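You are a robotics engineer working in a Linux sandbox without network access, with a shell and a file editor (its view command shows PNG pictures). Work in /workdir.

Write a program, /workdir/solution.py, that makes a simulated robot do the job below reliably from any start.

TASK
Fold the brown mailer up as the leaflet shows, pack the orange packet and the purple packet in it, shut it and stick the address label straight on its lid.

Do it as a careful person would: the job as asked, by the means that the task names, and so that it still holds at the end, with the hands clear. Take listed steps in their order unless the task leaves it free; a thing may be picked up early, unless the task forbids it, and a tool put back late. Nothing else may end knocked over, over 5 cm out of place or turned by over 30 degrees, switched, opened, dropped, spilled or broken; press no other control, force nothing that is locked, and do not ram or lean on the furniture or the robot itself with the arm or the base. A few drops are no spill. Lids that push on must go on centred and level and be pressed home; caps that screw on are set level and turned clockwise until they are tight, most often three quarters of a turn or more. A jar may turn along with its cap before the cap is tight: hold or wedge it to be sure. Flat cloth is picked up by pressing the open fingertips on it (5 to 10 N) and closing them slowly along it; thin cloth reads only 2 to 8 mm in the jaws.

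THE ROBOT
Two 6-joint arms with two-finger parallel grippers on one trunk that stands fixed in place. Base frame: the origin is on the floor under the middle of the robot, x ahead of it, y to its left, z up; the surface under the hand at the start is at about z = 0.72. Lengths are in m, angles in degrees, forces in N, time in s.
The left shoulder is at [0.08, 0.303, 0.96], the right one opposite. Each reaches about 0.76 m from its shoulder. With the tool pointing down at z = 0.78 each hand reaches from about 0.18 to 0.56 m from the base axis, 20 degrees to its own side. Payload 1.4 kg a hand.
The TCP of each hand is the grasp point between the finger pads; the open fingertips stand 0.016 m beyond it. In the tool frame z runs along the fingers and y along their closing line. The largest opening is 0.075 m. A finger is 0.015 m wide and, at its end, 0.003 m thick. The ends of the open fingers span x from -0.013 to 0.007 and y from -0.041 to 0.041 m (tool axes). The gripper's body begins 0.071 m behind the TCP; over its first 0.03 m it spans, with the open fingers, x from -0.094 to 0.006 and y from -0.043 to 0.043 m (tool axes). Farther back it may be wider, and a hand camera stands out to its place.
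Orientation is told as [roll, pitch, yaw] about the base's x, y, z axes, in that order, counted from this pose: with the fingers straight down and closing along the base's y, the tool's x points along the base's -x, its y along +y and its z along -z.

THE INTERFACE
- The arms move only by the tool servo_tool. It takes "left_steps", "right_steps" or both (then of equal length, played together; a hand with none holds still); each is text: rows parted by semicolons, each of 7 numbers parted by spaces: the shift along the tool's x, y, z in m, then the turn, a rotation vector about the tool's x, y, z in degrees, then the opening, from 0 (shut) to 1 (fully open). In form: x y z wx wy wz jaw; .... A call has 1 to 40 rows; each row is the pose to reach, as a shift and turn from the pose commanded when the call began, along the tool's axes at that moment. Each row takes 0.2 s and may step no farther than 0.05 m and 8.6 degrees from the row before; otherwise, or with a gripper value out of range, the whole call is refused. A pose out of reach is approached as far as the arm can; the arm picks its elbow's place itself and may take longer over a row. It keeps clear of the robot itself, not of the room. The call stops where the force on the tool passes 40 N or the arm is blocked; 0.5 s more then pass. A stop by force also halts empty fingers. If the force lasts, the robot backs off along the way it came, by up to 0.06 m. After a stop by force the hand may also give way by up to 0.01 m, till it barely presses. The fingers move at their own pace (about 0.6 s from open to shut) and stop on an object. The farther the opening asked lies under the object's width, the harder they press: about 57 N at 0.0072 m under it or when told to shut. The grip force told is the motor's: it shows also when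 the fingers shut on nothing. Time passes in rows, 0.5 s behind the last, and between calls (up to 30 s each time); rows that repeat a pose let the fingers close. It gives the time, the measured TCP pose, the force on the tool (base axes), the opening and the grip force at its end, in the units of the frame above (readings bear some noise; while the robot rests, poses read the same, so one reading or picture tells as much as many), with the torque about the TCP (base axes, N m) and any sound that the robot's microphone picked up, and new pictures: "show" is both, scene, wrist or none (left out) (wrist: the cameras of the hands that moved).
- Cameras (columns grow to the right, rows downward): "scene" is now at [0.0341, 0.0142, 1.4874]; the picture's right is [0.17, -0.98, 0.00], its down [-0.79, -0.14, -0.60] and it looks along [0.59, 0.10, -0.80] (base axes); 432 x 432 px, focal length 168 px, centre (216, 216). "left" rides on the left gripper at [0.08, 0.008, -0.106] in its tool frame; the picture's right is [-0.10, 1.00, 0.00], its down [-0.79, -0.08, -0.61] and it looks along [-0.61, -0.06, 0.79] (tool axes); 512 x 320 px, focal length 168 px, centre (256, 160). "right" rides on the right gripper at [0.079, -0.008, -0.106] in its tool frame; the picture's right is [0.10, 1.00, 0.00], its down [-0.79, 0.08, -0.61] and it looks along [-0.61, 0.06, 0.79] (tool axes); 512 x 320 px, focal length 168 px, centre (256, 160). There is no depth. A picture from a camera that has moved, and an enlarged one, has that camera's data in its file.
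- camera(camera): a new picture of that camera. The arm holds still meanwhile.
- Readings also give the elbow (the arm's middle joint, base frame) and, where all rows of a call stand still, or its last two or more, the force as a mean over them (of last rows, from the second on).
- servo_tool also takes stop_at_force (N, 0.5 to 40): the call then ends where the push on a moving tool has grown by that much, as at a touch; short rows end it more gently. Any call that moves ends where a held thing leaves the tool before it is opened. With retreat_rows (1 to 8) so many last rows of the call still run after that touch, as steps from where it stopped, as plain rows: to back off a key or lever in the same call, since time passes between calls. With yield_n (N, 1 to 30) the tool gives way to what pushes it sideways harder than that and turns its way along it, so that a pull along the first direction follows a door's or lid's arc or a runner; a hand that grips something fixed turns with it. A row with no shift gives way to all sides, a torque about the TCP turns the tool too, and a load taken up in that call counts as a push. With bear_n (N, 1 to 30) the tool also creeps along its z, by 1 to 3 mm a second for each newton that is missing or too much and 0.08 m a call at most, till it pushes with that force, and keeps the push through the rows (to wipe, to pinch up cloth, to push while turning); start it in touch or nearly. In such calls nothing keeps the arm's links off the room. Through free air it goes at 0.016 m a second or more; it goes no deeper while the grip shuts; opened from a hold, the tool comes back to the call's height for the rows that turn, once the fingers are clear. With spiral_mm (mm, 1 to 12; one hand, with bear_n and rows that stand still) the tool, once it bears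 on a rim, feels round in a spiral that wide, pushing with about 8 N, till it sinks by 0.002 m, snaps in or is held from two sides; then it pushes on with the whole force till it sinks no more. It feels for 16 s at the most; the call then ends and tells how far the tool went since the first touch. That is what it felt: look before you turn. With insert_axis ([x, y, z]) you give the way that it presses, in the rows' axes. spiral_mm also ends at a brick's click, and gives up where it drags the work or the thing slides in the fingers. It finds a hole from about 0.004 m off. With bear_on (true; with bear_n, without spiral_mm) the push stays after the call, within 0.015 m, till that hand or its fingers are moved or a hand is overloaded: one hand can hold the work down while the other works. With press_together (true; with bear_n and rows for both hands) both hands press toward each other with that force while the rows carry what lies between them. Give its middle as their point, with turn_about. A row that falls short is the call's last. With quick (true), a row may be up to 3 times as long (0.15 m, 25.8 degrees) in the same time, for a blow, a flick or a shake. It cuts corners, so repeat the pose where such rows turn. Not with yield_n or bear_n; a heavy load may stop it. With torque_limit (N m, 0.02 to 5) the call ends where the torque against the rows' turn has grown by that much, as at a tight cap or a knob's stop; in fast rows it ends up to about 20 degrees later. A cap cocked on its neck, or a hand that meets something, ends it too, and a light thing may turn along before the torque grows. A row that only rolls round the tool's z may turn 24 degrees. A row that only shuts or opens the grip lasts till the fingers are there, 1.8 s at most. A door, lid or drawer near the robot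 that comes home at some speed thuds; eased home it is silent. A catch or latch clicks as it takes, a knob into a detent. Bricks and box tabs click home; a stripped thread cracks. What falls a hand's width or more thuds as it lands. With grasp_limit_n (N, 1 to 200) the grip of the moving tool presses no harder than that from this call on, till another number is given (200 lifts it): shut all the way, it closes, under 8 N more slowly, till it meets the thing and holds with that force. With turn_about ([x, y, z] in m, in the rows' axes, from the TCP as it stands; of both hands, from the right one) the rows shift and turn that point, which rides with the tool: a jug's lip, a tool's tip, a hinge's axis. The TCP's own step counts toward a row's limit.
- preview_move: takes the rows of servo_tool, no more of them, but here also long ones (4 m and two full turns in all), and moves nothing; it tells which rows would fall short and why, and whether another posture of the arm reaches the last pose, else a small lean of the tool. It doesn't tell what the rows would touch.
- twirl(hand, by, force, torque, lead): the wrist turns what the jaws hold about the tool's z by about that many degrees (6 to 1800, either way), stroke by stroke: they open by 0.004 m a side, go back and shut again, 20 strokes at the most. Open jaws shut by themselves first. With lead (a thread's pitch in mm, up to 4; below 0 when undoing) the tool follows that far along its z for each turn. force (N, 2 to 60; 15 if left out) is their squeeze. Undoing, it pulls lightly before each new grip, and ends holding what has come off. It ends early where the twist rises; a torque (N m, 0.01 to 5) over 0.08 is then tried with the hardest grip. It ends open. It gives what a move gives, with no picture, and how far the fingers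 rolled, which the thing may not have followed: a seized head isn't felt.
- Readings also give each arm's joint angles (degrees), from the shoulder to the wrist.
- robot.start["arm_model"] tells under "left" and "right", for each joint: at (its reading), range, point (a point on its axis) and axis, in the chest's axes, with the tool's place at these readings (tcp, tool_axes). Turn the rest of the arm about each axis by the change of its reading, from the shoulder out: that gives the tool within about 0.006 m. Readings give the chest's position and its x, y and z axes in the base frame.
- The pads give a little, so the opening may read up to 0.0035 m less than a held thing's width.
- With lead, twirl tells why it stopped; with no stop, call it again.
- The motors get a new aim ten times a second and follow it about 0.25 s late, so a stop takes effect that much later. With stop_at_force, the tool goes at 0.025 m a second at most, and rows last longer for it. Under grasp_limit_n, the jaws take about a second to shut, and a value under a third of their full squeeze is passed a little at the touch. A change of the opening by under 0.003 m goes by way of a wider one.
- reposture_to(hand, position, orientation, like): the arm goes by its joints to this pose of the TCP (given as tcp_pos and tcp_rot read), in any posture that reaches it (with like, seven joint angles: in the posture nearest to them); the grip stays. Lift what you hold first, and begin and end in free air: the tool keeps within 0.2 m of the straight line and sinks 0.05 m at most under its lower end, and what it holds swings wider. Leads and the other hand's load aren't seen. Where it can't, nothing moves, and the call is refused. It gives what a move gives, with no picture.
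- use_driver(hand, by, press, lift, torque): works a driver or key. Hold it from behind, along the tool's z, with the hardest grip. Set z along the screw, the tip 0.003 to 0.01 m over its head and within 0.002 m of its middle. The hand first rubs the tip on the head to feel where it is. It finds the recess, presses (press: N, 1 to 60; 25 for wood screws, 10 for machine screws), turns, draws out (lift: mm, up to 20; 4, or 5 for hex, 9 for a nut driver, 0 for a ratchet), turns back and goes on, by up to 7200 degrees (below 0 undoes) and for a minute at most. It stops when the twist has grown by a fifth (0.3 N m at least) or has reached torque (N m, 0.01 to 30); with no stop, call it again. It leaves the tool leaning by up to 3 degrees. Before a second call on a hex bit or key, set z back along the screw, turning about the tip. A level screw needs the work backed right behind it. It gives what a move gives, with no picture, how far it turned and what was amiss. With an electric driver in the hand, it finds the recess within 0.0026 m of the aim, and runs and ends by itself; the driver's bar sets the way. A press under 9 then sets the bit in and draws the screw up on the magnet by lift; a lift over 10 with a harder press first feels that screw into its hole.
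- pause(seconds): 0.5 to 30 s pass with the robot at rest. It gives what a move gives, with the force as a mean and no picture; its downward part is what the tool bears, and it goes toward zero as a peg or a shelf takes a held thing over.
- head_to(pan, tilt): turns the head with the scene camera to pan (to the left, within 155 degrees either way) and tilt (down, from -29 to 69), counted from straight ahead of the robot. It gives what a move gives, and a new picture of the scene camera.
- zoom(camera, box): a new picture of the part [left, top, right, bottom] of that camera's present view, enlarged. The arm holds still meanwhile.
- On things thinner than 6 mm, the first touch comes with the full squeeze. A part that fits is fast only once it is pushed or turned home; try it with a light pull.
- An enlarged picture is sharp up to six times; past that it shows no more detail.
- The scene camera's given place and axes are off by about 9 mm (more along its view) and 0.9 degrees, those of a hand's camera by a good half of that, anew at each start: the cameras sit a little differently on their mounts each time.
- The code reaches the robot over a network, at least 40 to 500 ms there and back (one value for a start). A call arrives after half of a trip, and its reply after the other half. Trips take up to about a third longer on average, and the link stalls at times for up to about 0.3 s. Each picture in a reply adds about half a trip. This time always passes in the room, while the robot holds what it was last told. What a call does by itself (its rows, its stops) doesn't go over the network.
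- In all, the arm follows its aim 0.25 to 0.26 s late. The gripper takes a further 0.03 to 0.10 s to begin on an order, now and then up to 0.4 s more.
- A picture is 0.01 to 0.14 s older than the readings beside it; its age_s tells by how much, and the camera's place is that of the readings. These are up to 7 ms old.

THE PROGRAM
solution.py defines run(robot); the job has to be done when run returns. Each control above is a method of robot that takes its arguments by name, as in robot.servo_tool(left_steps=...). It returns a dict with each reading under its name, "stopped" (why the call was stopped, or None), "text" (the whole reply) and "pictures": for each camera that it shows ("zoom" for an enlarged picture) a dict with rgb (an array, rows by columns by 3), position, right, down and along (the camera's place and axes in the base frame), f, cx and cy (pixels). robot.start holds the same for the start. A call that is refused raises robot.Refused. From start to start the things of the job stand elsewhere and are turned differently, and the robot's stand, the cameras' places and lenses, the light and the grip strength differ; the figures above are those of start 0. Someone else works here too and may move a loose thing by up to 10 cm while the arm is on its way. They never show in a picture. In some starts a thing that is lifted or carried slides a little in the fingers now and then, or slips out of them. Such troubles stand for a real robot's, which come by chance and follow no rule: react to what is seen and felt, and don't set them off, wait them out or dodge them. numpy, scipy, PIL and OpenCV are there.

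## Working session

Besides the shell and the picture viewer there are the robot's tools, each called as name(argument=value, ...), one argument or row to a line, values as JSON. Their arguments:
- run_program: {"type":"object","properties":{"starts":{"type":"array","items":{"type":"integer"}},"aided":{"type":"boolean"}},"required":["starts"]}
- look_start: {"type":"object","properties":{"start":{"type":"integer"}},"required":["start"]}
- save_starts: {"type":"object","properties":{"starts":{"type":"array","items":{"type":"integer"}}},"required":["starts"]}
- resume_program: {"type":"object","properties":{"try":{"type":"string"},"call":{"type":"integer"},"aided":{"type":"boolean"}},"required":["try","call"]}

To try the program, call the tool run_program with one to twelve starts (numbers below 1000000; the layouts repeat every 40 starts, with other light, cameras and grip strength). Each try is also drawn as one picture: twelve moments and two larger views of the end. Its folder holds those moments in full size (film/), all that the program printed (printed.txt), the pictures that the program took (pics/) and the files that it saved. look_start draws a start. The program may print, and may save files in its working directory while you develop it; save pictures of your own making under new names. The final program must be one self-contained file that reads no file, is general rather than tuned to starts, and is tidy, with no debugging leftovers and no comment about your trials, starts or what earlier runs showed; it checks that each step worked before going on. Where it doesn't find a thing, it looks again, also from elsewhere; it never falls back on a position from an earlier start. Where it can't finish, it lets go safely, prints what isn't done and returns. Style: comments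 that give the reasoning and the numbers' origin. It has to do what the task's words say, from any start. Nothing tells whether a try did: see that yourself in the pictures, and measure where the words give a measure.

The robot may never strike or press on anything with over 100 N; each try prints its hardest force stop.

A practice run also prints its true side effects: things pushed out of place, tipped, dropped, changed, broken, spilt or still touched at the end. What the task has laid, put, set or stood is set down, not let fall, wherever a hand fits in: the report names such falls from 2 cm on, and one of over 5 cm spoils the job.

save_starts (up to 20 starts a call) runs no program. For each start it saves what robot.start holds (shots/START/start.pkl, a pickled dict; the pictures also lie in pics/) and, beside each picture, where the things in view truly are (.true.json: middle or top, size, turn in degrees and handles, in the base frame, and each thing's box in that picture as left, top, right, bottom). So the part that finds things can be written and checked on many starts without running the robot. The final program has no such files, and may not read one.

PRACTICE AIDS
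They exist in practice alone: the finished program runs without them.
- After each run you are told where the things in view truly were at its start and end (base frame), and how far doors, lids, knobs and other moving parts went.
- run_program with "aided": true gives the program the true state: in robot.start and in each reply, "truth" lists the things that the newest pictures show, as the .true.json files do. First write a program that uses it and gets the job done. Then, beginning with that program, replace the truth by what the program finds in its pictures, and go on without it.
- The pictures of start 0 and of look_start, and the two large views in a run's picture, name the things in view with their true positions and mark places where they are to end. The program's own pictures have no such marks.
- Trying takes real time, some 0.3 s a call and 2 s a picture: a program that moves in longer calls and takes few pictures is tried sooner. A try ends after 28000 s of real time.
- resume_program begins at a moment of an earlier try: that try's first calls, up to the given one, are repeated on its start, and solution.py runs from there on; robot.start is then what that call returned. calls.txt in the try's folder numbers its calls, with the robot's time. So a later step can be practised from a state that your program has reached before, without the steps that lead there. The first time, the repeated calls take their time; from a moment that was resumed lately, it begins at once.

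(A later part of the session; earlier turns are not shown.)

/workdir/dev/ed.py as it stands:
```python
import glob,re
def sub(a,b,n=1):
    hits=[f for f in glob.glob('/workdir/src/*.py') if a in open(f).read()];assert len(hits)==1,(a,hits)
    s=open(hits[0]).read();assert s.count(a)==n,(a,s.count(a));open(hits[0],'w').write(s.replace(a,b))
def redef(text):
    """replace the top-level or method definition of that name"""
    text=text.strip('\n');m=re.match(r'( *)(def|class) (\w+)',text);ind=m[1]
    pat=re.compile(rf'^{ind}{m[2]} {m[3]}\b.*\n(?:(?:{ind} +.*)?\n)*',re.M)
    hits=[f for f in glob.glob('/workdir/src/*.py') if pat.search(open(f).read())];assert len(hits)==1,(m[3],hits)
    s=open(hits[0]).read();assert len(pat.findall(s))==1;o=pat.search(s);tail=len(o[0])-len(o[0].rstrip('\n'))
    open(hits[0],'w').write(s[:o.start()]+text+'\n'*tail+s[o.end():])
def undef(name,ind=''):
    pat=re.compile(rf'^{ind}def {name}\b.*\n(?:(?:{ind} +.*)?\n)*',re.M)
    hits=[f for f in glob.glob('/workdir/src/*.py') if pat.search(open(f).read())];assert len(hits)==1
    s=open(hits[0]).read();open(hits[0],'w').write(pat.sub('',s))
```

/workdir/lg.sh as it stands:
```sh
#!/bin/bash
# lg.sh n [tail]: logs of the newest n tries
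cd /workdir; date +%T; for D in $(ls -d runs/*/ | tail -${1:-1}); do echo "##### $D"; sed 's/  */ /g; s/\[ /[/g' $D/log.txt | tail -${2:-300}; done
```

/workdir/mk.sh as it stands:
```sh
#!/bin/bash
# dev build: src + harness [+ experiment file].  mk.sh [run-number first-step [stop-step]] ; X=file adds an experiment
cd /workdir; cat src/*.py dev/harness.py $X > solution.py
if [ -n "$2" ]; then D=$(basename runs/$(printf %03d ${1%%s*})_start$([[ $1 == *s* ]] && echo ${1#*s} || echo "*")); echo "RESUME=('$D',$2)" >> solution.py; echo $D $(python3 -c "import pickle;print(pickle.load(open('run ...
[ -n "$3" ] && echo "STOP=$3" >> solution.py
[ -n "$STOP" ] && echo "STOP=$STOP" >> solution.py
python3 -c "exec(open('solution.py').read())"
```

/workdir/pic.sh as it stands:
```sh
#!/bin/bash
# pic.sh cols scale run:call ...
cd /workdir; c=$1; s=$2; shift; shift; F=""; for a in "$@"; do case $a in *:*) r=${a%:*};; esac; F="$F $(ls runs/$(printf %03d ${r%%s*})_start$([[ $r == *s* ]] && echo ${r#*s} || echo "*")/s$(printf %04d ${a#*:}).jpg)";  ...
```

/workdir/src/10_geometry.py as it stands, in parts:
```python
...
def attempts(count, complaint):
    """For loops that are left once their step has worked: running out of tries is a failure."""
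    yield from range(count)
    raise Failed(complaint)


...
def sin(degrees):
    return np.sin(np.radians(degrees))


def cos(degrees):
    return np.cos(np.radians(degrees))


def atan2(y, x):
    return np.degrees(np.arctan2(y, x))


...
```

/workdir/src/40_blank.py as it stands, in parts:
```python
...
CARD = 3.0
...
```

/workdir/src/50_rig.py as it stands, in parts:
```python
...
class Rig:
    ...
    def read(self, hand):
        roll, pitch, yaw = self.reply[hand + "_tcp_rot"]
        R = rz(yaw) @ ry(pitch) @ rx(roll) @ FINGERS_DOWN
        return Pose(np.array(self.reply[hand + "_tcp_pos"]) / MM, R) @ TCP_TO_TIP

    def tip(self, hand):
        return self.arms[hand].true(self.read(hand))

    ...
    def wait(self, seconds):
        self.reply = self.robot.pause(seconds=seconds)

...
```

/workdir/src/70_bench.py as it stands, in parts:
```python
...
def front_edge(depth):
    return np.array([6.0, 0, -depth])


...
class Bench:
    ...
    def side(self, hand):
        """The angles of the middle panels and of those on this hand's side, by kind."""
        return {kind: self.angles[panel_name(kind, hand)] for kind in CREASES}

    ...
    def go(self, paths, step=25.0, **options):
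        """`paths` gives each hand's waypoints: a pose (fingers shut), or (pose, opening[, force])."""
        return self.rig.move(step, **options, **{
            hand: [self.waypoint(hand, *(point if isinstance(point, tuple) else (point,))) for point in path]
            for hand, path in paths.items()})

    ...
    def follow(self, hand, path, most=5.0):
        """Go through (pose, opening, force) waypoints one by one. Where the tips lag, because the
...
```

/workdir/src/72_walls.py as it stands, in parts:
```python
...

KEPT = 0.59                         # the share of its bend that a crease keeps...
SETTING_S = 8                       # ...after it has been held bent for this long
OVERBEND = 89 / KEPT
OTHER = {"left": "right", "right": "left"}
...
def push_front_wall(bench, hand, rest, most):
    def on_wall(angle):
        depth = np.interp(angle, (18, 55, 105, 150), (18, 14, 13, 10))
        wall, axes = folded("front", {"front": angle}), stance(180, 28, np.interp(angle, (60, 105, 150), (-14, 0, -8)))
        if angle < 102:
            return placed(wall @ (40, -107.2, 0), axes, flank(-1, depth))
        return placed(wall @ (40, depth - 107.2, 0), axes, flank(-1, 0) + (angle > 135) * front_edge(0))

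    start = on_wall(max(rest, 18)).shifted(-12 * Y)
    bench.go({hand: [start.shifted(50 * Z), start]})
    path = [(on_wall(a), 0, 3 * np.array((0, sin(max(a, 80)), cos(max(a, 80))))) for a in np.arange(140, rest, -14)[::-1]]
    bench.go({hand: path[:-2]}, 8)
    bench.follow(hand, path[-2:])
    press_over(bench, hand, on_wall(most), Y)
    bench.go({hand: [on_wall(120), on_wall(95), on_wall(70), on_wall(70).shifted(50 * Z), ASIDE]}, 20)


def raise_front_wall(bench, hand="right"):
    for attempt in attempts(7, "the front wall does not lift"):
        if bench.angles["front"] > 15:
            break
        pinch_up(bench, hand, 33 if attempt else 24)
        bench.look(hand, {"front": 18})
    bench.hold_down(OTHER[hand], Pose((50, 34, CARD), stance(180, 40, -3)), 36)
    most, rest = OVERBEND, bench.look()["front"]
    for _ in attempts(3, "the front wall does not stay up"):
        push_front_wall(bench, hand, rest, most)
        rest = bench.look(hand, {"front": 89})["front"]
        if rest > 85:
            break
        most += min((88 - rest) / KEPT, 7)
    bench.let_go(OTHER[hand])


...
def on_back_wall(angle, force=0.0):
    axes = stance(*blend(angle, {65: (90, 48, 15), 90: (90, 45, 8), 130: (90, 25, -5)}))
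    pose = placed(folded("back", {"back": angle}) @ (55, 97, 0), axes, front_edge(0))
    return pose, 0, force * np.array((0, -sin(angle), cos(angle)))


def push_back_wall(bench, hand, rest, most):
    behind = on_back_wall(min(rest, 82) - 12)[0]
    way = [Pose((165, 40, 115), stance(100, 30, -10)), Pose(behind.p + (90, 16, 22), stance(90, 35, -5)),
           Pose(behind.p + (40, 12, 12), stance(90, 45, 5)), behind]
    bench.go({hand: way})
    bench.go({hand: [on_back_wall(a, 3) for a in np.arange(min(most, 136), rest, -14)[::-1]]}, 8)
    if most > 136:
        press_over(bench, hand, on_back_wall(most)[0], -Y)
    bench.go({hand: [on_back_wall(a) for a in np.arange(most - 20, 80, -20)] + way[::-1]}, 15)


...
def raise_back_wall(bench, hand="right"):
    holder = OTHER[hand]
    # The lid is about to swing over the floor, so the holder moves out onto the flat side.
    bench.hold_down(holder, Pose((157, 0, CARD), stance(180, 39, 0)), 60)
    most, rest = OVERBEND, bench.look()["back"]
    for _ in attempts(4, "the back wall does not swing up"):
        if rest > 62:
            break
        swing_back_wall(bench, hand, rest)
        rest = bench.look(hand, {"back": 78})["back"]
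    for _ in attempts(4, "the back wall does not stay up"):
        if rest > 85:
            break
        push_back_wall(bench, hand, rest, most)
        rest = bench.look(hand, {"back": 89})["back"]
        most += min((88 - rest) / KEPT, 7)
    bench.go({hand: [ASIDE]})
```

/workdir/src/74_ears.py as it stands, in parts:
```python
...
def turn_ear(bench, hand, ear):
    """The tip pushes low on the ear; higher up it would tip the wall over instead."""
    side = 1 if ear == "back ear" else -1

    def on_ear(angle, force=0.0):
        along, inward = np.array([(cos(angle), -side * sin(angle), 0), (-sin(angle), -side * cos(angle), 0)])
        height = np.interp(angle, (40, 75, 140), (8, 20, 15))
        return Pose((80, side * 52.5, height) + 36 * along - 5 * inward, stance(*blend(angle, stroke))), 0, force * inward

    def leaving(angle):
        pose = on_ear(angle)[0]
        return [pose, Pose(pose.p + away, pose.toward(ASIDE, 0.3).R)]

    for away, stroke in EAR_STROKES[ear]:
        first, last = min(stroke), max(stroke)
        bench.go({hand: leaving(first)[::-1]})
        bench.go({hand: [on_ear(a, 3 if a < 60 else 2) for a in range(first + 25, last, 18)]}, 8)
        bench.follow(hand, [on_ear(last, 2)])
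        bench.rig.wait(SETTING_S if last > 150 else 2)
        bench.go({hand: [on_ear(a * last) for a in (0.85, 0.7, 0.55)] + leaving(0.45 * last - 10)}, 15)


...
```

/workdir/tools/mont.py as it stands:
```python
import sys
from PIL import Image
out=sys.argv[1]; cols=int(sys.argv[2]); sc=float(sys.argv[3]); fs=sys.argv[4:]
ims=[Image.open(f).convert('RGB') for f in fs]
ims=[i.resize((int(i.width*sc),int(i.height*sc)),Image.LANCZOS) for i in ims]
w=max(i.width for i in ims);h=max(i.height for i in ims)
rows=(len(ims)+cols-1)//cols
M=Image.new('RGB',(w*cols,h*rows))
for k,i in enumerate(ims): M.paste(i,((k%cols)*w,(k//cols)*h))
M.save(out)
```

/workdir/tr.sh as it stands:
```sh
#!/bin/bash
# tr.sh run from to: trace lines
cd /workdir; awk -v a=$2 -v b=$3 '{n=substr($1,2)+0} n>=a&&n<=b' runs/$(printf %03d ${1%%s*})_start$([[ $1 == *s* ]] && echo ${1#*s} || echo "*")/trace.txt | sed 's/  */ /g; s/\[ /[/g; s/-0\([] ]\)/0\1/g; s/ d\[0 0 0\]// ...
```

```bash
cd /workdir; ./tr.sh 98 58 90; grep -n -A22 "def overbend_front\|def press_over" old/src_primitives/*.py | cut -d- -f3- | head -70; ./pic.sh 2 1 98:60 69
```

```text
#58 raise_front_wall:6 |l [51 34 14] e[1 0 2] F[1 -1 2] w36.3
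#59 raise_front_wall:6 |l [53 27 -3] e[-25 19 24] F[5 0 27] w36.6
#61 push_front_wall:9 |r [32 -118 2] e[1 1 0] F[0 -2 2] w0.2
#62 push_front_wall:11 d[-1 -2 -2] F=102 |r [36 -42 44] e[-3 -13 0] F[1 -8 2] w0.2
#63 push_front_wall:12 d[-2 -2 -2] F=112 |r [37 -36 39] e[-3 -14 1] F[-1 -3 5] w0.2
#64 push_front_wall:12 d[-2 -2 -2] F=117 |r [38 -33 38] e[-4 -14 0] F[-1 -3 4] w0.2
#65 push_front_wall:12 d[-2 -2 -2] F=131 |r [38 -25 32] e[-2 -11 0] F[1 -6 5] w0.2
#66 press_over:5 d[-2 -2 -2] F=135 |r [40 -32 22] e[-2 -13 0] F[2 -4 7] w0.2
#68 push_front_wall:14 d[-2 -3 -2] F=80 |r [171 -33 120] e[1 2 0] F[-1 -3 -1] w0.2
#70 push_front_wall:9 |r [32 -81 44] e[-2 -1 2] F[0 -1 3] w0.2
#71 push_front_wall:11 F=116 |r [36 -35 43] e[-3 -6 0] F[0 -8 3] w0.2
#72 push_front_wall:12 F=126 |r [37 -29 39] e[-3 -7 0] F[1 -5 2] w0.2
#73 push_front_wall:12 |r [40 -29 37] e[-3 -5 0] F[1 -5 2] w0.2
#74 push_front_wall:12 F=132 |r [39 -29 32] e[0 -8 0] F[1 -1 4] w0.2
#75 push_front_wall:12 F=134 |r [37 -26 33] e[1 -10 -1] F[2 -6 3] w0.2
#76 press_over:5 F=137 Lfe=-6 Rfe=-6 |r [39 -38 17] e[-3 -22 0] F[0 -4 10] w0.2
#78 push_front_wall:14 d[-1 0 -1] F=82 Lfe=-1 Rfe=-1 |r [169 -34 119] e[-1 1 -1] F[0 -4 0] w0.2
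#80 push_front_wall:9 d[0 1 0] |r [34 -79 42] e[0 0 0] F[-1 -1 4] w0.2
#81 push_front_wall:11 d[0 1 0] F=118 |r [36 -34 43] e[-2 -6 0] F[1 -6 3] w0.2
#82 push_front_wall:12 d[0 1 0] F=127 |r [37 -28 39] e[-3 -6 1] F[1 -4 4] w0.2
#83 push_front_wall:12 d[0 1 0] F=129 |r [39 -27 38] e[-3 -2 1] F[1 -2 3] w0.2
#84 push_front_wall:12 d[0 1 0] F=125 |r [42 -32 36] e[-1 -3 0] F[0 -2 1] w0.2
#85 push_front_wall:12 d[0 1 0] F=130 |r [38 -32 31] e[1 -9 -1] F[1 -1 3] w0.2
#86 push_front_wall:12 d[0 1 0] F=134 |r [35 -26 32] e[1 -10 -2] F[1 -1 1] w0.2
#87 press_over:5 F=138 Lfe=-7 Rfe=-7 |r [37 -41 13] e[-5 -27 1] F[0 -8 14] w0.2
#89 push_front_wall:14 F=82 Lfe=-1 Rfe=-1 |r [171 -32 120] e[1 3 0] F[-1 -5 0] w0.2
```

View /workdir/runs/098_start1/film.png

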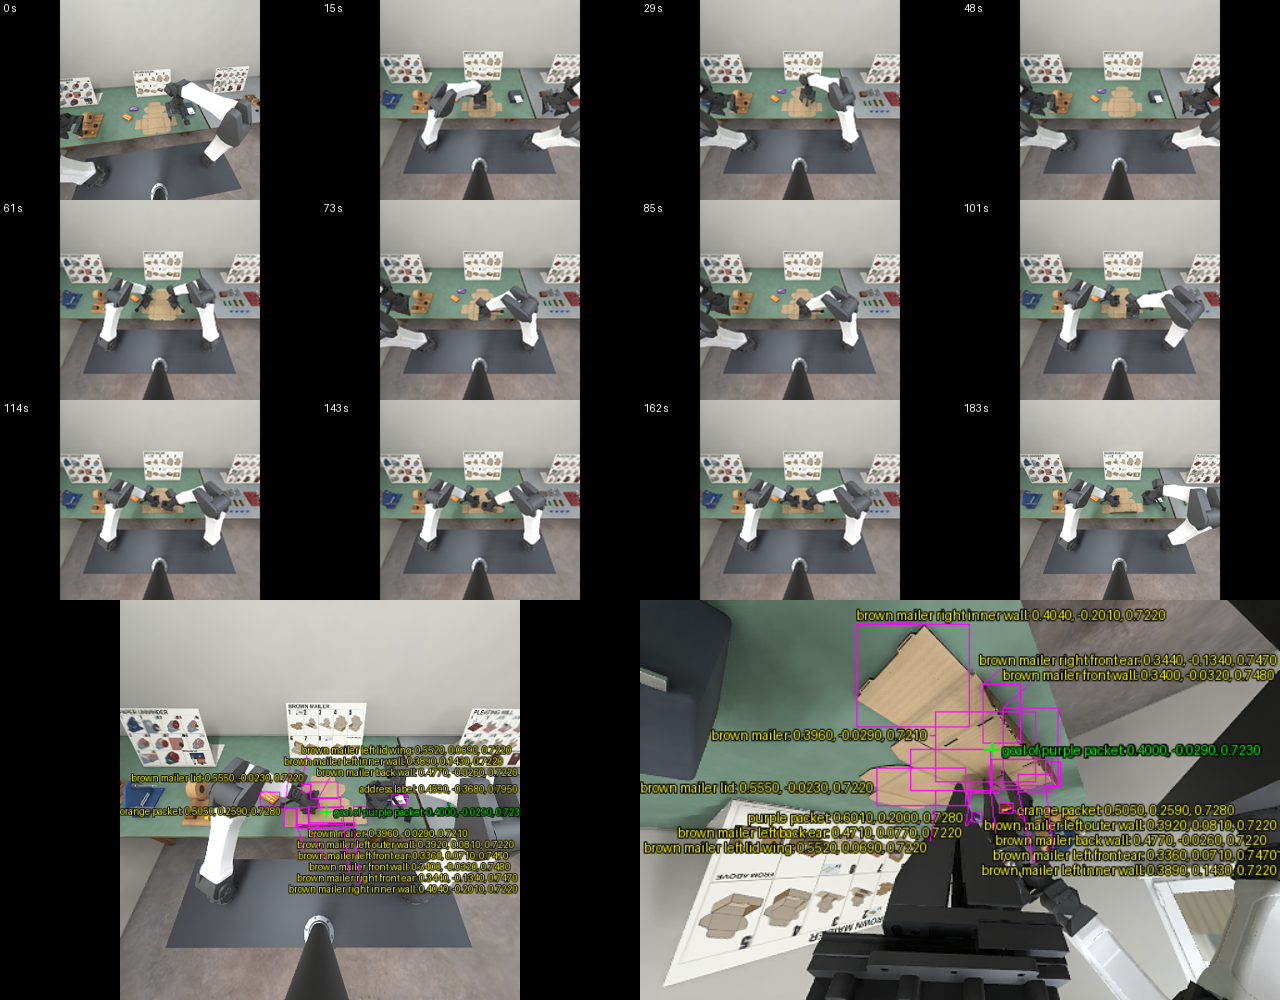

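```bash
cd /workdir; grep -n "^def " old/src_primitives/7*.py | cut -d: -f3- | tr '\n' ' '; echo; awk '/^def (overbend|press)/,/^$/' old/src_primitives/72*.py | head -70; sed -n '/^def overbend/,/^def [a-n]/p' old/src_primitives/72*.py | head -60
```

```text
def stance(heading, out=0.0, back=0.0): def placed(point, axes, spot=(0, 0, 0)): def flank(side, depth): def front_edge(depth): def pinch_up(bench, hand, pin, axes, span, lean): def raise_front_wall(bench, hand): def raise_back_wall(bench, hand): def overbend(bench, hand, wall, start): def right_walls(bench, hand): def turn_ear(bench, hand, side): def side_panel(outer, bend): def raise_side(bench, hand): def roll_side(bench, hand): def fold_wing(bench, hand, lid): 
def overbend(bench, hand, wall, start):
    """Push a half-raised wall over until it lies at OVERBEND, where its ears have to bend back."""
    side = 1 if wall == "back" else -1

def overbend(bench, hand, wall, start):
    """Push a half-raised wall over until it lies at OVERBEND, where its ears have to bend back."""
    side = 1 if wall == "back" else -1

    def on_wall(angle):
        if side > 0:
            axes, spot = stance(*blend(angle, {60: (90, 45, 22), 90: (90, 45, 10), 130: (90, 25, -5)})), front_edge(0)
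        else:
            axes, spot = stance(180, 24, -10), flank(-1, 0) + front_edge(0)
        return placed(folded(wall, {wall: angle}) @ (55, side * 97, 0), axes, spot)

    first = on_wall(start)
    bench.go({hand: [first.shifted((90, 30, 50) if side > 0 else 60 * Z), first]})
    bench.go({hand: [(on_wall(a), 0, 3 * np.array((0, -side * sin(a), cos(a)))) for a in range(80, 140, 14)]}, 8)
    goal, force = on_wall(OVERBEND), 7.0
    for _ in range(8):
        bench.go({hand: [(goal, 0, force * np.array((0, -0.3 * side, -0.95)))]}, 8, rest=5)
        lag = (bench.tip(hand) @ front_edge(0) - goal @ front_edge(0))[2]
        dbg(bench, f"{force:.0f} lag {lag:.1f}", hand, cam="truth")
        if lag < 0.7 or force >= 30:
            break
        force = min(force + max(lag, 2), 30)
    bench.rig.reply = bench.rig.robot.pause(seconds=SETTING_S)
    dbg(bench, "held", hand, cam="scene")
    bench.go({hand: [on_wall(a) for a in (130, 110, 90, 70)] + [first.shifted((90, 30, 50) if side > 0 else 60 * Z)]}, 15)
    dbg(bench, "off", hand, cam="truth")


def right_walls(bench, hand):
    """Nudge the front and back walls upright: a crease stays wherever it is left a little under its set."""
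    front = [Pose((68, y, z), stance(180, 35, -12)) for y, z in ((-95, 110), (-95, 42), (-57, 42))]
    bench.go({hand: front[:2]})
    bench.go({hand: [(front[2], 0, 2 * Y), (front[2], 0, 2 * Y), front[1]]}, 8)
    back = [Pose((x, y, 125), stance(85, 25, -5)) for x, y in ((150, 0), (150, 120), (100, 120), (100, 42))]
    bench.go({hand: [front[0], *back[:3]]})
    bench.go({hand: [(back[3], 0, -2 * Y), (back[3], 0, -2 * Y), back[2]]}, 12)
    bench.go({hand: back[1::-1]})
    dbg(bench, "righted", hand, cam="truth")
```

```bash
cd /workdir; python3 - <<'EOF'
exec(open('dev/ed.py').read())
redef('''
def press_over(bench, hand, on_wall, side, most):
    """Press the back (`side` 1) or front (-1) wall on to the angle `most`, which the tips' place tells.
    Its ears meet the flat side panels at 135 degrees and have to bend back, which takes 10 to 20 N."""
    def angle_under(pose):
        _, y, z = pose @ front_edge(0)
        return atan2(z - CARD / 2, side * y - 52.5)

    force = 3.0
    while force < 24:
        short = angle_under(on_wall(most)) - angle_under(bench.tip(hand))
        if short < 1:
            break
        force, angle = force + np.clip(short / 4, 1.5, 2.5), most - max(short - 8, 0)
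        bench.go({hand: [(on_wall(angle), 0, force * np.array((0, -side * sin(angle + 3), cos(angle + 3))))]}, 8, rest=3)
    bench.rig.wait(SETTING_S)
''')
sub("press_over(bench, hand, on_wall(most), Y)","press_over(bench, hand, on_wall, -1, most)")
sub("press_over(bench, hand, on_back_wall(most)[0], -Y)","press_over(bench, hand, lambda angle: on_back_wall(angle)[0], 1, most)")
sub("""    bench.go({hand: path[:-2]}, 8)
    bench.follow(hand, path[-2:])
""","""    bench.go({hand: path}, 8)
""")
EOF
./mk.sh 97s1 2
```

```text
097_start1 43
```

resume_program(
  try="097_start1",
  call=43,
  aided=true,
)

```text
start 1: the program ran to its end; ended at 362 s after 100 calls; force stops 0; side effects: ord mailer left inner is still touched; picture: runs/099_start1/film.png
truly, at the start (base frame, m): brown mailer middle [0.414, -0.024, 0.721], turned -91.0 degrees; orange packet middle [0.505, 0.259, 0.728], turned 54.0 degrees; brown mailer inside top [0.418, -0.024, 0.723], turned -91.0 degrees; purple packet middle [0.601, 0.2, 0.728], turned 85.0 degrees; address label middle [0.459, -0.368, 0.795], turned -84.0 degrees; brown mailer right front ear middle [0.333, -0.125, 0.721], turned to -0.0 degrees (shut 90.0, open 0.0); pin cap middle [0.38, 0.535, 0.738], turned -47.0 degrees; brown mailer right wall top middle [0.412, -0.166, 0.721], turned to 0.0 degrees (shut 90.0, open 0.0); brown mailer right outer wall middle [0.412, -0.135, 0.721], turned to -0.0 degrees (shut 90.0, open 0.0); brown mailer right inner wall middle [0.411, -0.196, 0.721], turned to 0.0 degrees (shut 90.0, open 0.0); brown mailer front wall middle [0.334, -0.023, 0.721], turned to 0.0 degrees (shut 90.0, open 0.0); wooden hub middle [0.39, 0.615, 0.746], turned -118.0 degrees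; axle cap middle [0.445, 0.534, 0.742], turned 81.0 degrees; brown mailer right back ear middle [0.491, -0.128, 0.721], turned to 0.0 degrees (shut 90.0, open 0.0); bobbin cradle middle [0.465, 0.58, 0.73], turned -90.0 degrees; brown mailer back wall middle [0.494, -0.025, 0.721], turned to -0.0 degrees (shut 90.0, open 0.0)
truly, at the end (base frame, m): brown mailer middle [0.376, -0.029, 0.722], turned -95.0 degrees; orange packet middle [0.505, 0.259, 0.728], turned 54.0 degrees; brown mailer inside top [0.38, -0.03, 0.723], turned -95.0 degrees; purple packet middle [0.601, 0.2, 0.728], turned 85.0 degrees; address label middle [0.459, -0.368, 0.795], turned -84.0 degrees; brown mailer left inner wall middle [0.391, 0.142, 0.721], turned to 0.9 degrees (shut 90.0, open 0.0); brown mailer left wall top middle [0.389, 0.112, 0.721], turned to -0.8 degrees (shut 90.0, open 0.0); brown mailer left outer wall middle [0.386, 0.081, 0.722], turned to -0.0 degrees (shut 90.0, open 0.0); brown mailer right lid wing middle [0.428, -0.127, 0.828], turned to 1.3 degrees (shut 90.0, open 0.0); brown mailer left back ear middle [0.441, 0.068, 0.747], turned to -1.1 degrees (shut 90.0, open 0.0); brown mailer left front ear middle [0.321, 0.075, 0.748], turned to -32.4 degrees (shut 90.0, open 0.0); brown mailer right back ear middle [0.422, -0.137, 0.747], turned to -1.1 degrees (shut 90.0, open 0.0); brown mailer left lid wing middle [0.446, 0.056, 0.828], turned to 0.0 degrees (shut 90.0, open 0.0); brown mailer right inner wall middle [0.36, -0.201, 0.722], turned to -0.0 degrees (shut 90.0, open 0.0); brown mailer right wall top middle [0.362, -0.171, 0.722], turned to 0.3 degrees (shut 90.0, open 0.0); brown mailer right outer wall middle [0.365, -0.14, 0.722], turned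 to 0.0 degrees (shut 90.0, open 0.0)
truly, parts that move: brown mailer right front ear turns from 90 (shut) to 0 (open) degrees: -0 at the start, -60.1 to 0.1 on the way, -32.5 at the end; brown mailer right wall top turns from 90 (shut) to 0 (open) degrees: 0 at the start, 0 to 0.4 on the way, 0.3 at the end; brown mailer right outer wall turns from 90 (shut) to 0 (open) degrees: -0 at the start, -0 to 0.3 on the way, 0 at the end; brown mailer right inner wall turns from 90 (shut) to 0 (open) degrees: 0 at the start, 0 to 0 on the way, -0 at the end; brown mailer front wall turns from 90 (shut) to 0 (open) degrees: 0 at the start, 0 to 155.2 on the way, 92.5 at the end; brown mailer right back ear turns from 90 (shut) to 0 (open) degrees: 0 at the start, -11.9 to 0.1 on the way, -1.1 at the end; brown mailer back wall turns from 90 (shut) to 0 (open) degrees: -0 at the start, -0.1 to 141.8 on the way, 136.5 at the end; brown mailer left front ear turns from 90 (shut) to 0 (open) degrees: 0 at the start, -60.1 to 0 on the way, -32.4 at the end
```

```bash
cd /workdir; ./lg.sh 1; ./tr.sh 99 61 74
```

```text
23:01:16
##### runs/099_start1/
== 2 raise the front wall call 43 t68 box [383 -30] -92
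#50 raise_front_wall:5 mv[0 3 0] d[0 0 -1] F=13.
#57 raise_front_wall:5 mv[-0 8 1] d[0 0 -1] F=17.
#60 raise_front_wall:7 d[0 0 -1]
#69 raise_front_wall:10 mv[2 2 2] F=84. Lfe=-7. Rfe=-7.
#77 raise_front_wall:10 F=92. Lfe=-34. Rfe=-34.
== 3 lift the back wall call 78 t160 box [397 -32] -89
#82 break_back_crease:4
#88 break_back_crease:9 B=6.
#94 break_back_crease:9 d[0 0 -1] B=21.
== 4 raise the back wall call 96 t209 box [395 -32] -90
#99 raise_back_wall:4 d[0 0 -1]
#105 raise_back_wall:9 B=79
#113 raise_back_wall:14
#123 raise_back_wall:14 d[1 0 0] B=84
#133 raise_back_wall:14 d[0 0 -1]
#143 raise_back_wall:14 mv[1 -16 -5] d[1 0 -1]
EXC Failed('the back wall does not stay up') ['raise_back_wall:for _ in attempts(4, "the back wall does', 'attempts:raise Failed(complaint)']
#61 push_front_wall:9 d[0 0 -1] |r [32 -119 0] e[1 1 0] F[2 -1 3]
#62 push_front_wall:11 d[-1 -2 -2] F=127 |r [36 -28 34] e[0 -11 0] F[-1 -1 4]
#63 press_over:13 d[-1 -2 -2] F=132 |r [36 -26 31] e[-2 -12 -1] F[2 -6 3]
#64 press_over:13 d[-1 -2 -2] F=136 Lfe=-2 Rfe=-2 |r [38 -26 27] e[-2 -16 -1] F[0 -4 7]
#65 press_over:13 d[-1 -2 -2] F=140 Lfe=-12 Rfe=-12 |r [38 -25 24] e[-4 -14 2] F[0 -4 12]
#66 press_over:13 d[-1 -2 -2] F=142 Lfe=-16 Rfe=-16 |r [38 -24 24] e[-6 -14 2] F[2 -6 12]
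#68 push_front_wall:13 d[-2 -2 -2] F=85 Lfe=-6 Rfe=-6 |r [171 -33 121] e[1 2 1] F[0 -3 -1]
#70 push_front_wall:9 |r [32 -76 45] e[-1 0 2] F[-1 0 2]
#71 push_front_wall:11 F=136 |r [35 -23 34] e[-1 -6 1] F[0 1 2]
#72 press_over:13 F=141 Lfe=-15 Rfe=-15 |r [36 -20 30] e[-2 -7 2] F[1 -2 8]
#73 press_over:13 F=147 Lfe=-28 Rfe=-28 |r [36 -18 26] e[-5 -5 4] F[2 -3 14]
#74 press_over:13 F=153 Lfe=-52 Rfe=-52 |r [36 -16 22] e[-7 -2 6] F[1 -3 10]
```

```bash
cd /workdir; ./tr.sh 99 107 143 | grep -v "push_back_wall:4"; ./pic.sh 4 1 99:77 105 133 143
```

```text
#107 push_back_wall:5 B=135 |r [56 26 32] e[-3 10 2] F[-1 7 0]
#108 press_over:13 B=138 Lbe=-4 Rbe=-4 |r [55 27 25] e[-7 21 5] F[0 6 4]
#109 press_over:13 Lbe=-6 Rbe=-6 |r [54 28 22] e[-10 26 7] F[0 5 6]
#110 press_over:13 d[0 1 0] B=140 Lbe=-9 Rbe=-9 |r [54 28 21] e[-12 30 7] F[0 6 7]
#112 push_back_wall:8 d[0 1 0] Lbe=-1 Rbe=-1 |r [166 41 115] e[1 1 0] F[1 6 -1]
#115 push_back_wall:5 B=135 |r [55 26 32] e[-3 10 2] F[0 6 2]
#116 press_over:13 B=138 Lbe=-4 Rbe=-4 |r [55 27 25] e[-7 22 5] F[1 7 3]
#117 press_over:13 B=140 Lbe=-7 Rbe=-7 |r [54 29 20] e[-11 29 8] F[1 5 8]
#118 press_over:13 Lbe=-9 Rbe=-9 |r [54 33 16] e[-14 36 9] F[0 5 10]
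#119 press_over:13 |r [54 33 15] e[-16 40 10] F[2 5 10]
#120 press_over:13 B=141 Lbe=-11 Rbe=-11 |r [55 32 14] e[-17 42 10] F[0 6 11]
#122 push_back_wall:8 d[0 1 0] Lbe=-1 Rbe=-1 |r [164 40 114] e[-1 0 -1] F[0 4 -2]
#125 push_back_wall:5 d[1 0 0] B=135 |r [56 26 32] e[-3 10 2] F[0 7 0]
#126 press_over:13 d[1 0 0] B=138 Lbe=-4 Rbe=-4 |r [55 27 26] e[-8 21 6] F[1 2 4]
#127 press_over:13 d[1 0 0] B=140 Lbe=-7 Rbe=-7 |r [54 29 21] e[-12 29 8] F[1 4 8]
#128 press_over:13 d[1 0 0] Lbe=-10 Rbe=-10 |r [54 32 16] e[-15 38 10] F[1 5 9]
#129 press_over:13 d[1 0 0] |r [56 34 12] e[-17 42 12] F[0 6 11]
#130 press_over:13 d[1 0 0] |r [57 36 9] e[-17 44 12] F[1 7 10]
#132 push_back_wall:8 d[0 1 0] Lbe=-1 Rbe=-1 |r [165 41 114] e[0 1 -1] F[1 7 -1]
#135 push_back_wall:5 d[0 0 -1] B=136 |r [55 26 32] e[-4 9 2] F[-1 7 0]
#136 press_over:13 d[0 0 -1] B=138 Lbe=-4 Rbe=-4 |r [54 26 26] e[-8 21 6] F[0 5 3]
#137 press_over:13 d[0 0 -1] B=140 Lbe=-7 Rbe=-7 |r [54 28 21] e[-11 29 9] F[0 4 9]
#138 press_over:13 d[0 0 -1] Lbe=-10 Rbe=-10 |r [54 32 16] e[-15 37 10] F[1 5 9]
#139 press_over:13 d[0 0 -1] |r [56 34 12] e[-17 42 11] F[-1 5 10]
#140 press_over:13 Lbe=-8 Rbe=-8 |r [58 42 4] e[-18 47 12] F[0 7 12]
#142 push_back_wall:8 d[-2 15 4] Lbe=-1 Rbe=-1 |r [164 40 115] e[-1 0 0] F[2 6 0]
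```

View /tmp/m.png

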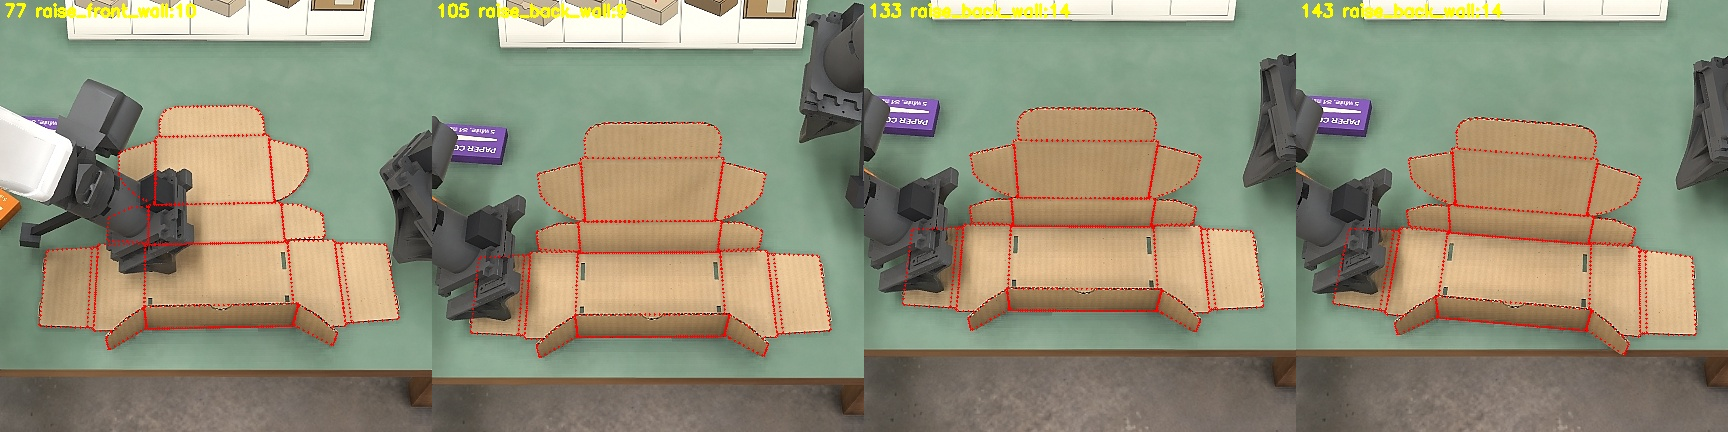

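```bash
cd /workdir; python3 - <<'EOF'
exec(open('dev/ed.py').read())
redef('''
def press_over(bench, hand, on_wall, side, most):
    """Press the back (`side` 1) or front (-1) wall on to the angle `most`, which the tips' place tells.
    Its ears meet the flat side panels at 135 degrees and have to bend back, which takes 10 to 20 N."""
    force, outward = 3.0, 0.0
    while force < 22:
        _, y, z = bench.tip(hand).p
        angle = atan2(z - CARD / 2, side * y - 52.5) + 2
        if angle > most - 0.5:
            break
        normal, along = np.array([(0, -side * sin(angle), cos(angle)), (0, side * cos(angle), sin(angle))])
        # The tips creep along the card under any slanting push, so the push is steered against that.
        outward += 0.1 * (on_wall(angle).p - bench.tip(hand).p) @ along
        force += np.clip((most - angle) / 4, 1.2, 2.5)
        bench.go({hand: [(on_wall(angle + 3), 0, force * normal + outward * along)]}, 8, rest=3)
    bench.rig.wait(SETTING_S)
''')
sub("KEPT = 0.59 ","KEPT = 0.6  ");sub("OVERBEND = 89 / KEPT","OVERBEND = 88 / KEPT")
sub("""    for _ in attempts(3, "the front wall does not stay up"):""","""    for attempt in attempts(4, "the front wall does not stay up"):""")
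sub("""        if rest > 85:
            break
        most +=""","""        if rest > 84.5 - attempt:
            break
        most +=""")
sub("""    for _ in attempts(4, "the back wall does not stay up"):
        if rest > 85:""","""    for attempt in attempts(5, "the back wall does not stay up"):
        if rest > 85.5 - attempt:""")
sub("most += min((88 - rest) / KEPT, 7)","most += min((87 - rest) / KEPT, 5)",2)
sub("""        first, last = min(stroke), max(stroke)
""","""        first, last = min(stroke), max(stroke)
        if first < 0:
            first = min(first, int(bench.side(hand)[ear]) - 22)
""")
EOF
./mk.sh 97s1 2
```

```text
097_start1 43
```

resume_program(
  try="097_start1",
  call=43,
  aided=true,
)

```text
start 1: the program ran to its end; ended at 1008 s after 384 calls; force stops 1, the hardest at 40 N; side effects: ord mailer flap is still touched; picture: runs/100_start1/film.png
truly, at the start (base frame, m): brown mailer middle [0.414, -0.024, 0.721], turned -91.0 degrees; orange packet middle [0.505, 0.259, 0.728], turned 54.0 degrees; brown mailer inside top [0.418, -0.024, 0.723], turned -91.0 degrees; purple packet middle [0.601, 0.2, 0.728], turned 85.0 degrees; address label middle [0.459, -0.368, 0.795], turned -84.0 degrees; brown mailer right front ear middle [0.333, -0.125, 0.721], turned to -0.0 degrees (shut 90.0, open 0.0); pin cap middle [0.38, 0.535, 0.738], turned -47.0 degrees; brown mailer right wall top middle [0.412, -0.166, 0.721], turned to 0.0 degrees (shut 90.0, open 0.0); brown mailer right outer wall middle [0.412, -0.135, 0.721], turned to -0.0 degrees (shut 90.0, open 0.0); brown mailer right inner wall middle [0.411, -0.196, 0.721], turned to 0.0 degrees (shut 90.0, open 0.0); brown mailer front wall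 middle [0.334, -0.023, 0.721], turned to 0.0 degrees (shut 90.0, open 0.0); wooden hub middle [0.39, 0.615, 0.746], turned -118.0 degrees; axle cap middle [0.445, 0.534, 0.742], turned 81.0 degrees; brown mailer right back ear middle [0.491, -0.128, 0.721], turned to 0.0 degrees (shut 90.0, open 0.0); bobbin cradle middle [0.465, 0.58, 0.73], turned -90.0 degrees; brown mailer back wall middle [0.494, -0.025, 0.721], turned to -0.0 degrees (shut 90.0, open 0.0)
truly, at the end (base frame, m): brown mailer middle [0.284, -0.144, 0.714], turned -93.0 degrees; purple packet middle [0.246, -0.141, 0.719], turned -93.0 degrees; address label middle [0.459, -0.368, 0.795], turned -84.0 degrees; brown mailer tuck flap middle [0.186, -0.144, 0.848], turned to 4.8 degrees (shut 90.0, open 0.0); brown mailer lid middle [0.252, -0.147, 0.815], turned to 29.9 degrees (shut 90.0, open 0.0); brown mailer right lid wing middle [0.239, -0.216, 0.795], turned to 93.7 degrees (shut 90.0, open 0.0); brown mailer left back ear middle [0.298, -0.067, 0.757], turned to 89.4 degrees (shut 90.0, open 0.0); brown mailer left lid wing middle [0.247, -0.074, 0.8], turned to 90.1 degrees (shut 90.0, open 0.0); brown mailer right wall top middle [0.247, -0.224, 0.756], turned to 80.4 degrees (shut 90.0, open 0.0); brown mailer left outer wall middle [0.273, -0.061, 0.74], turned to 89.5 degrees (shut 90.0, open 0.0); brown mailer left inner wall middle [0.272, -0.068, 0.741], turned to 97.3 degrees (shut 90.0, open 0.0); brown mailer left wall top middle [0.257, -0.064, 0.763], turned to 81.9 degrees (shut 90.0, open 0.0); brown mailer right outer wall middle [0.263, -0.228, 0.733], turned to 89.5 degrees (shut 90.0, open 0.0); brown mailer right back ear middle [0.289, -0.227, 0.751], turned to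 89.4 degrees (shut 90.0, open 0.0); brown mailer left front ear middle [0.247, -0.062, 0.722], turned to 89.4 degrees (shut 90.0, open 0.0); brown mailer back wall middle [0.312, -0.148, 0.768], turned to 87.1 degrees (shut 90.0, open 0.0)
truly, parts that move: brown mailer right front ear turns from 90 (shut) to 0 (open) degrees: -0 at the start, -25.5 to 152.1 on the way, 89.4 at the end; brown mailer right wall top turns from 90 (shut) to 0 (open) degrees: 0 at the start, 0 to 98.1 on the way, 80.4 at the end; brown mailer right outer wall turns from 90 (shut) to 0 (open) degrees: -0 at the start, -0.3 to 90.6 on the way, 89.5 at the end; brown mailer right inner wall turns from 90 (shut) to 0 (open) degrees: 0 at the start, -6.9 to 112.3 on the way, 98.8 at the end; brown mailer front wall turns from 90 (shut) to 0 (open) degrees: 0 at the start, 0 to 145.4 on the way, 85.8 at the end; brown mailer right back ear turns from 90 (shut) to 0 (open) degrees: 0 at the start, -21.8 to 153.7 on the way, 89.4 at the end; brown mailer back wall turns from 90 (shut) to 0 (open) degrees: -0 at the start, -0.1 to 145.8 on the way, 87.1 at the end; brown mailer left front ear turns from 90 (shut) to 0 (open) degrees: 0 at the start, -25.5 to 151.1 on the way, 89.4 at the end
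```

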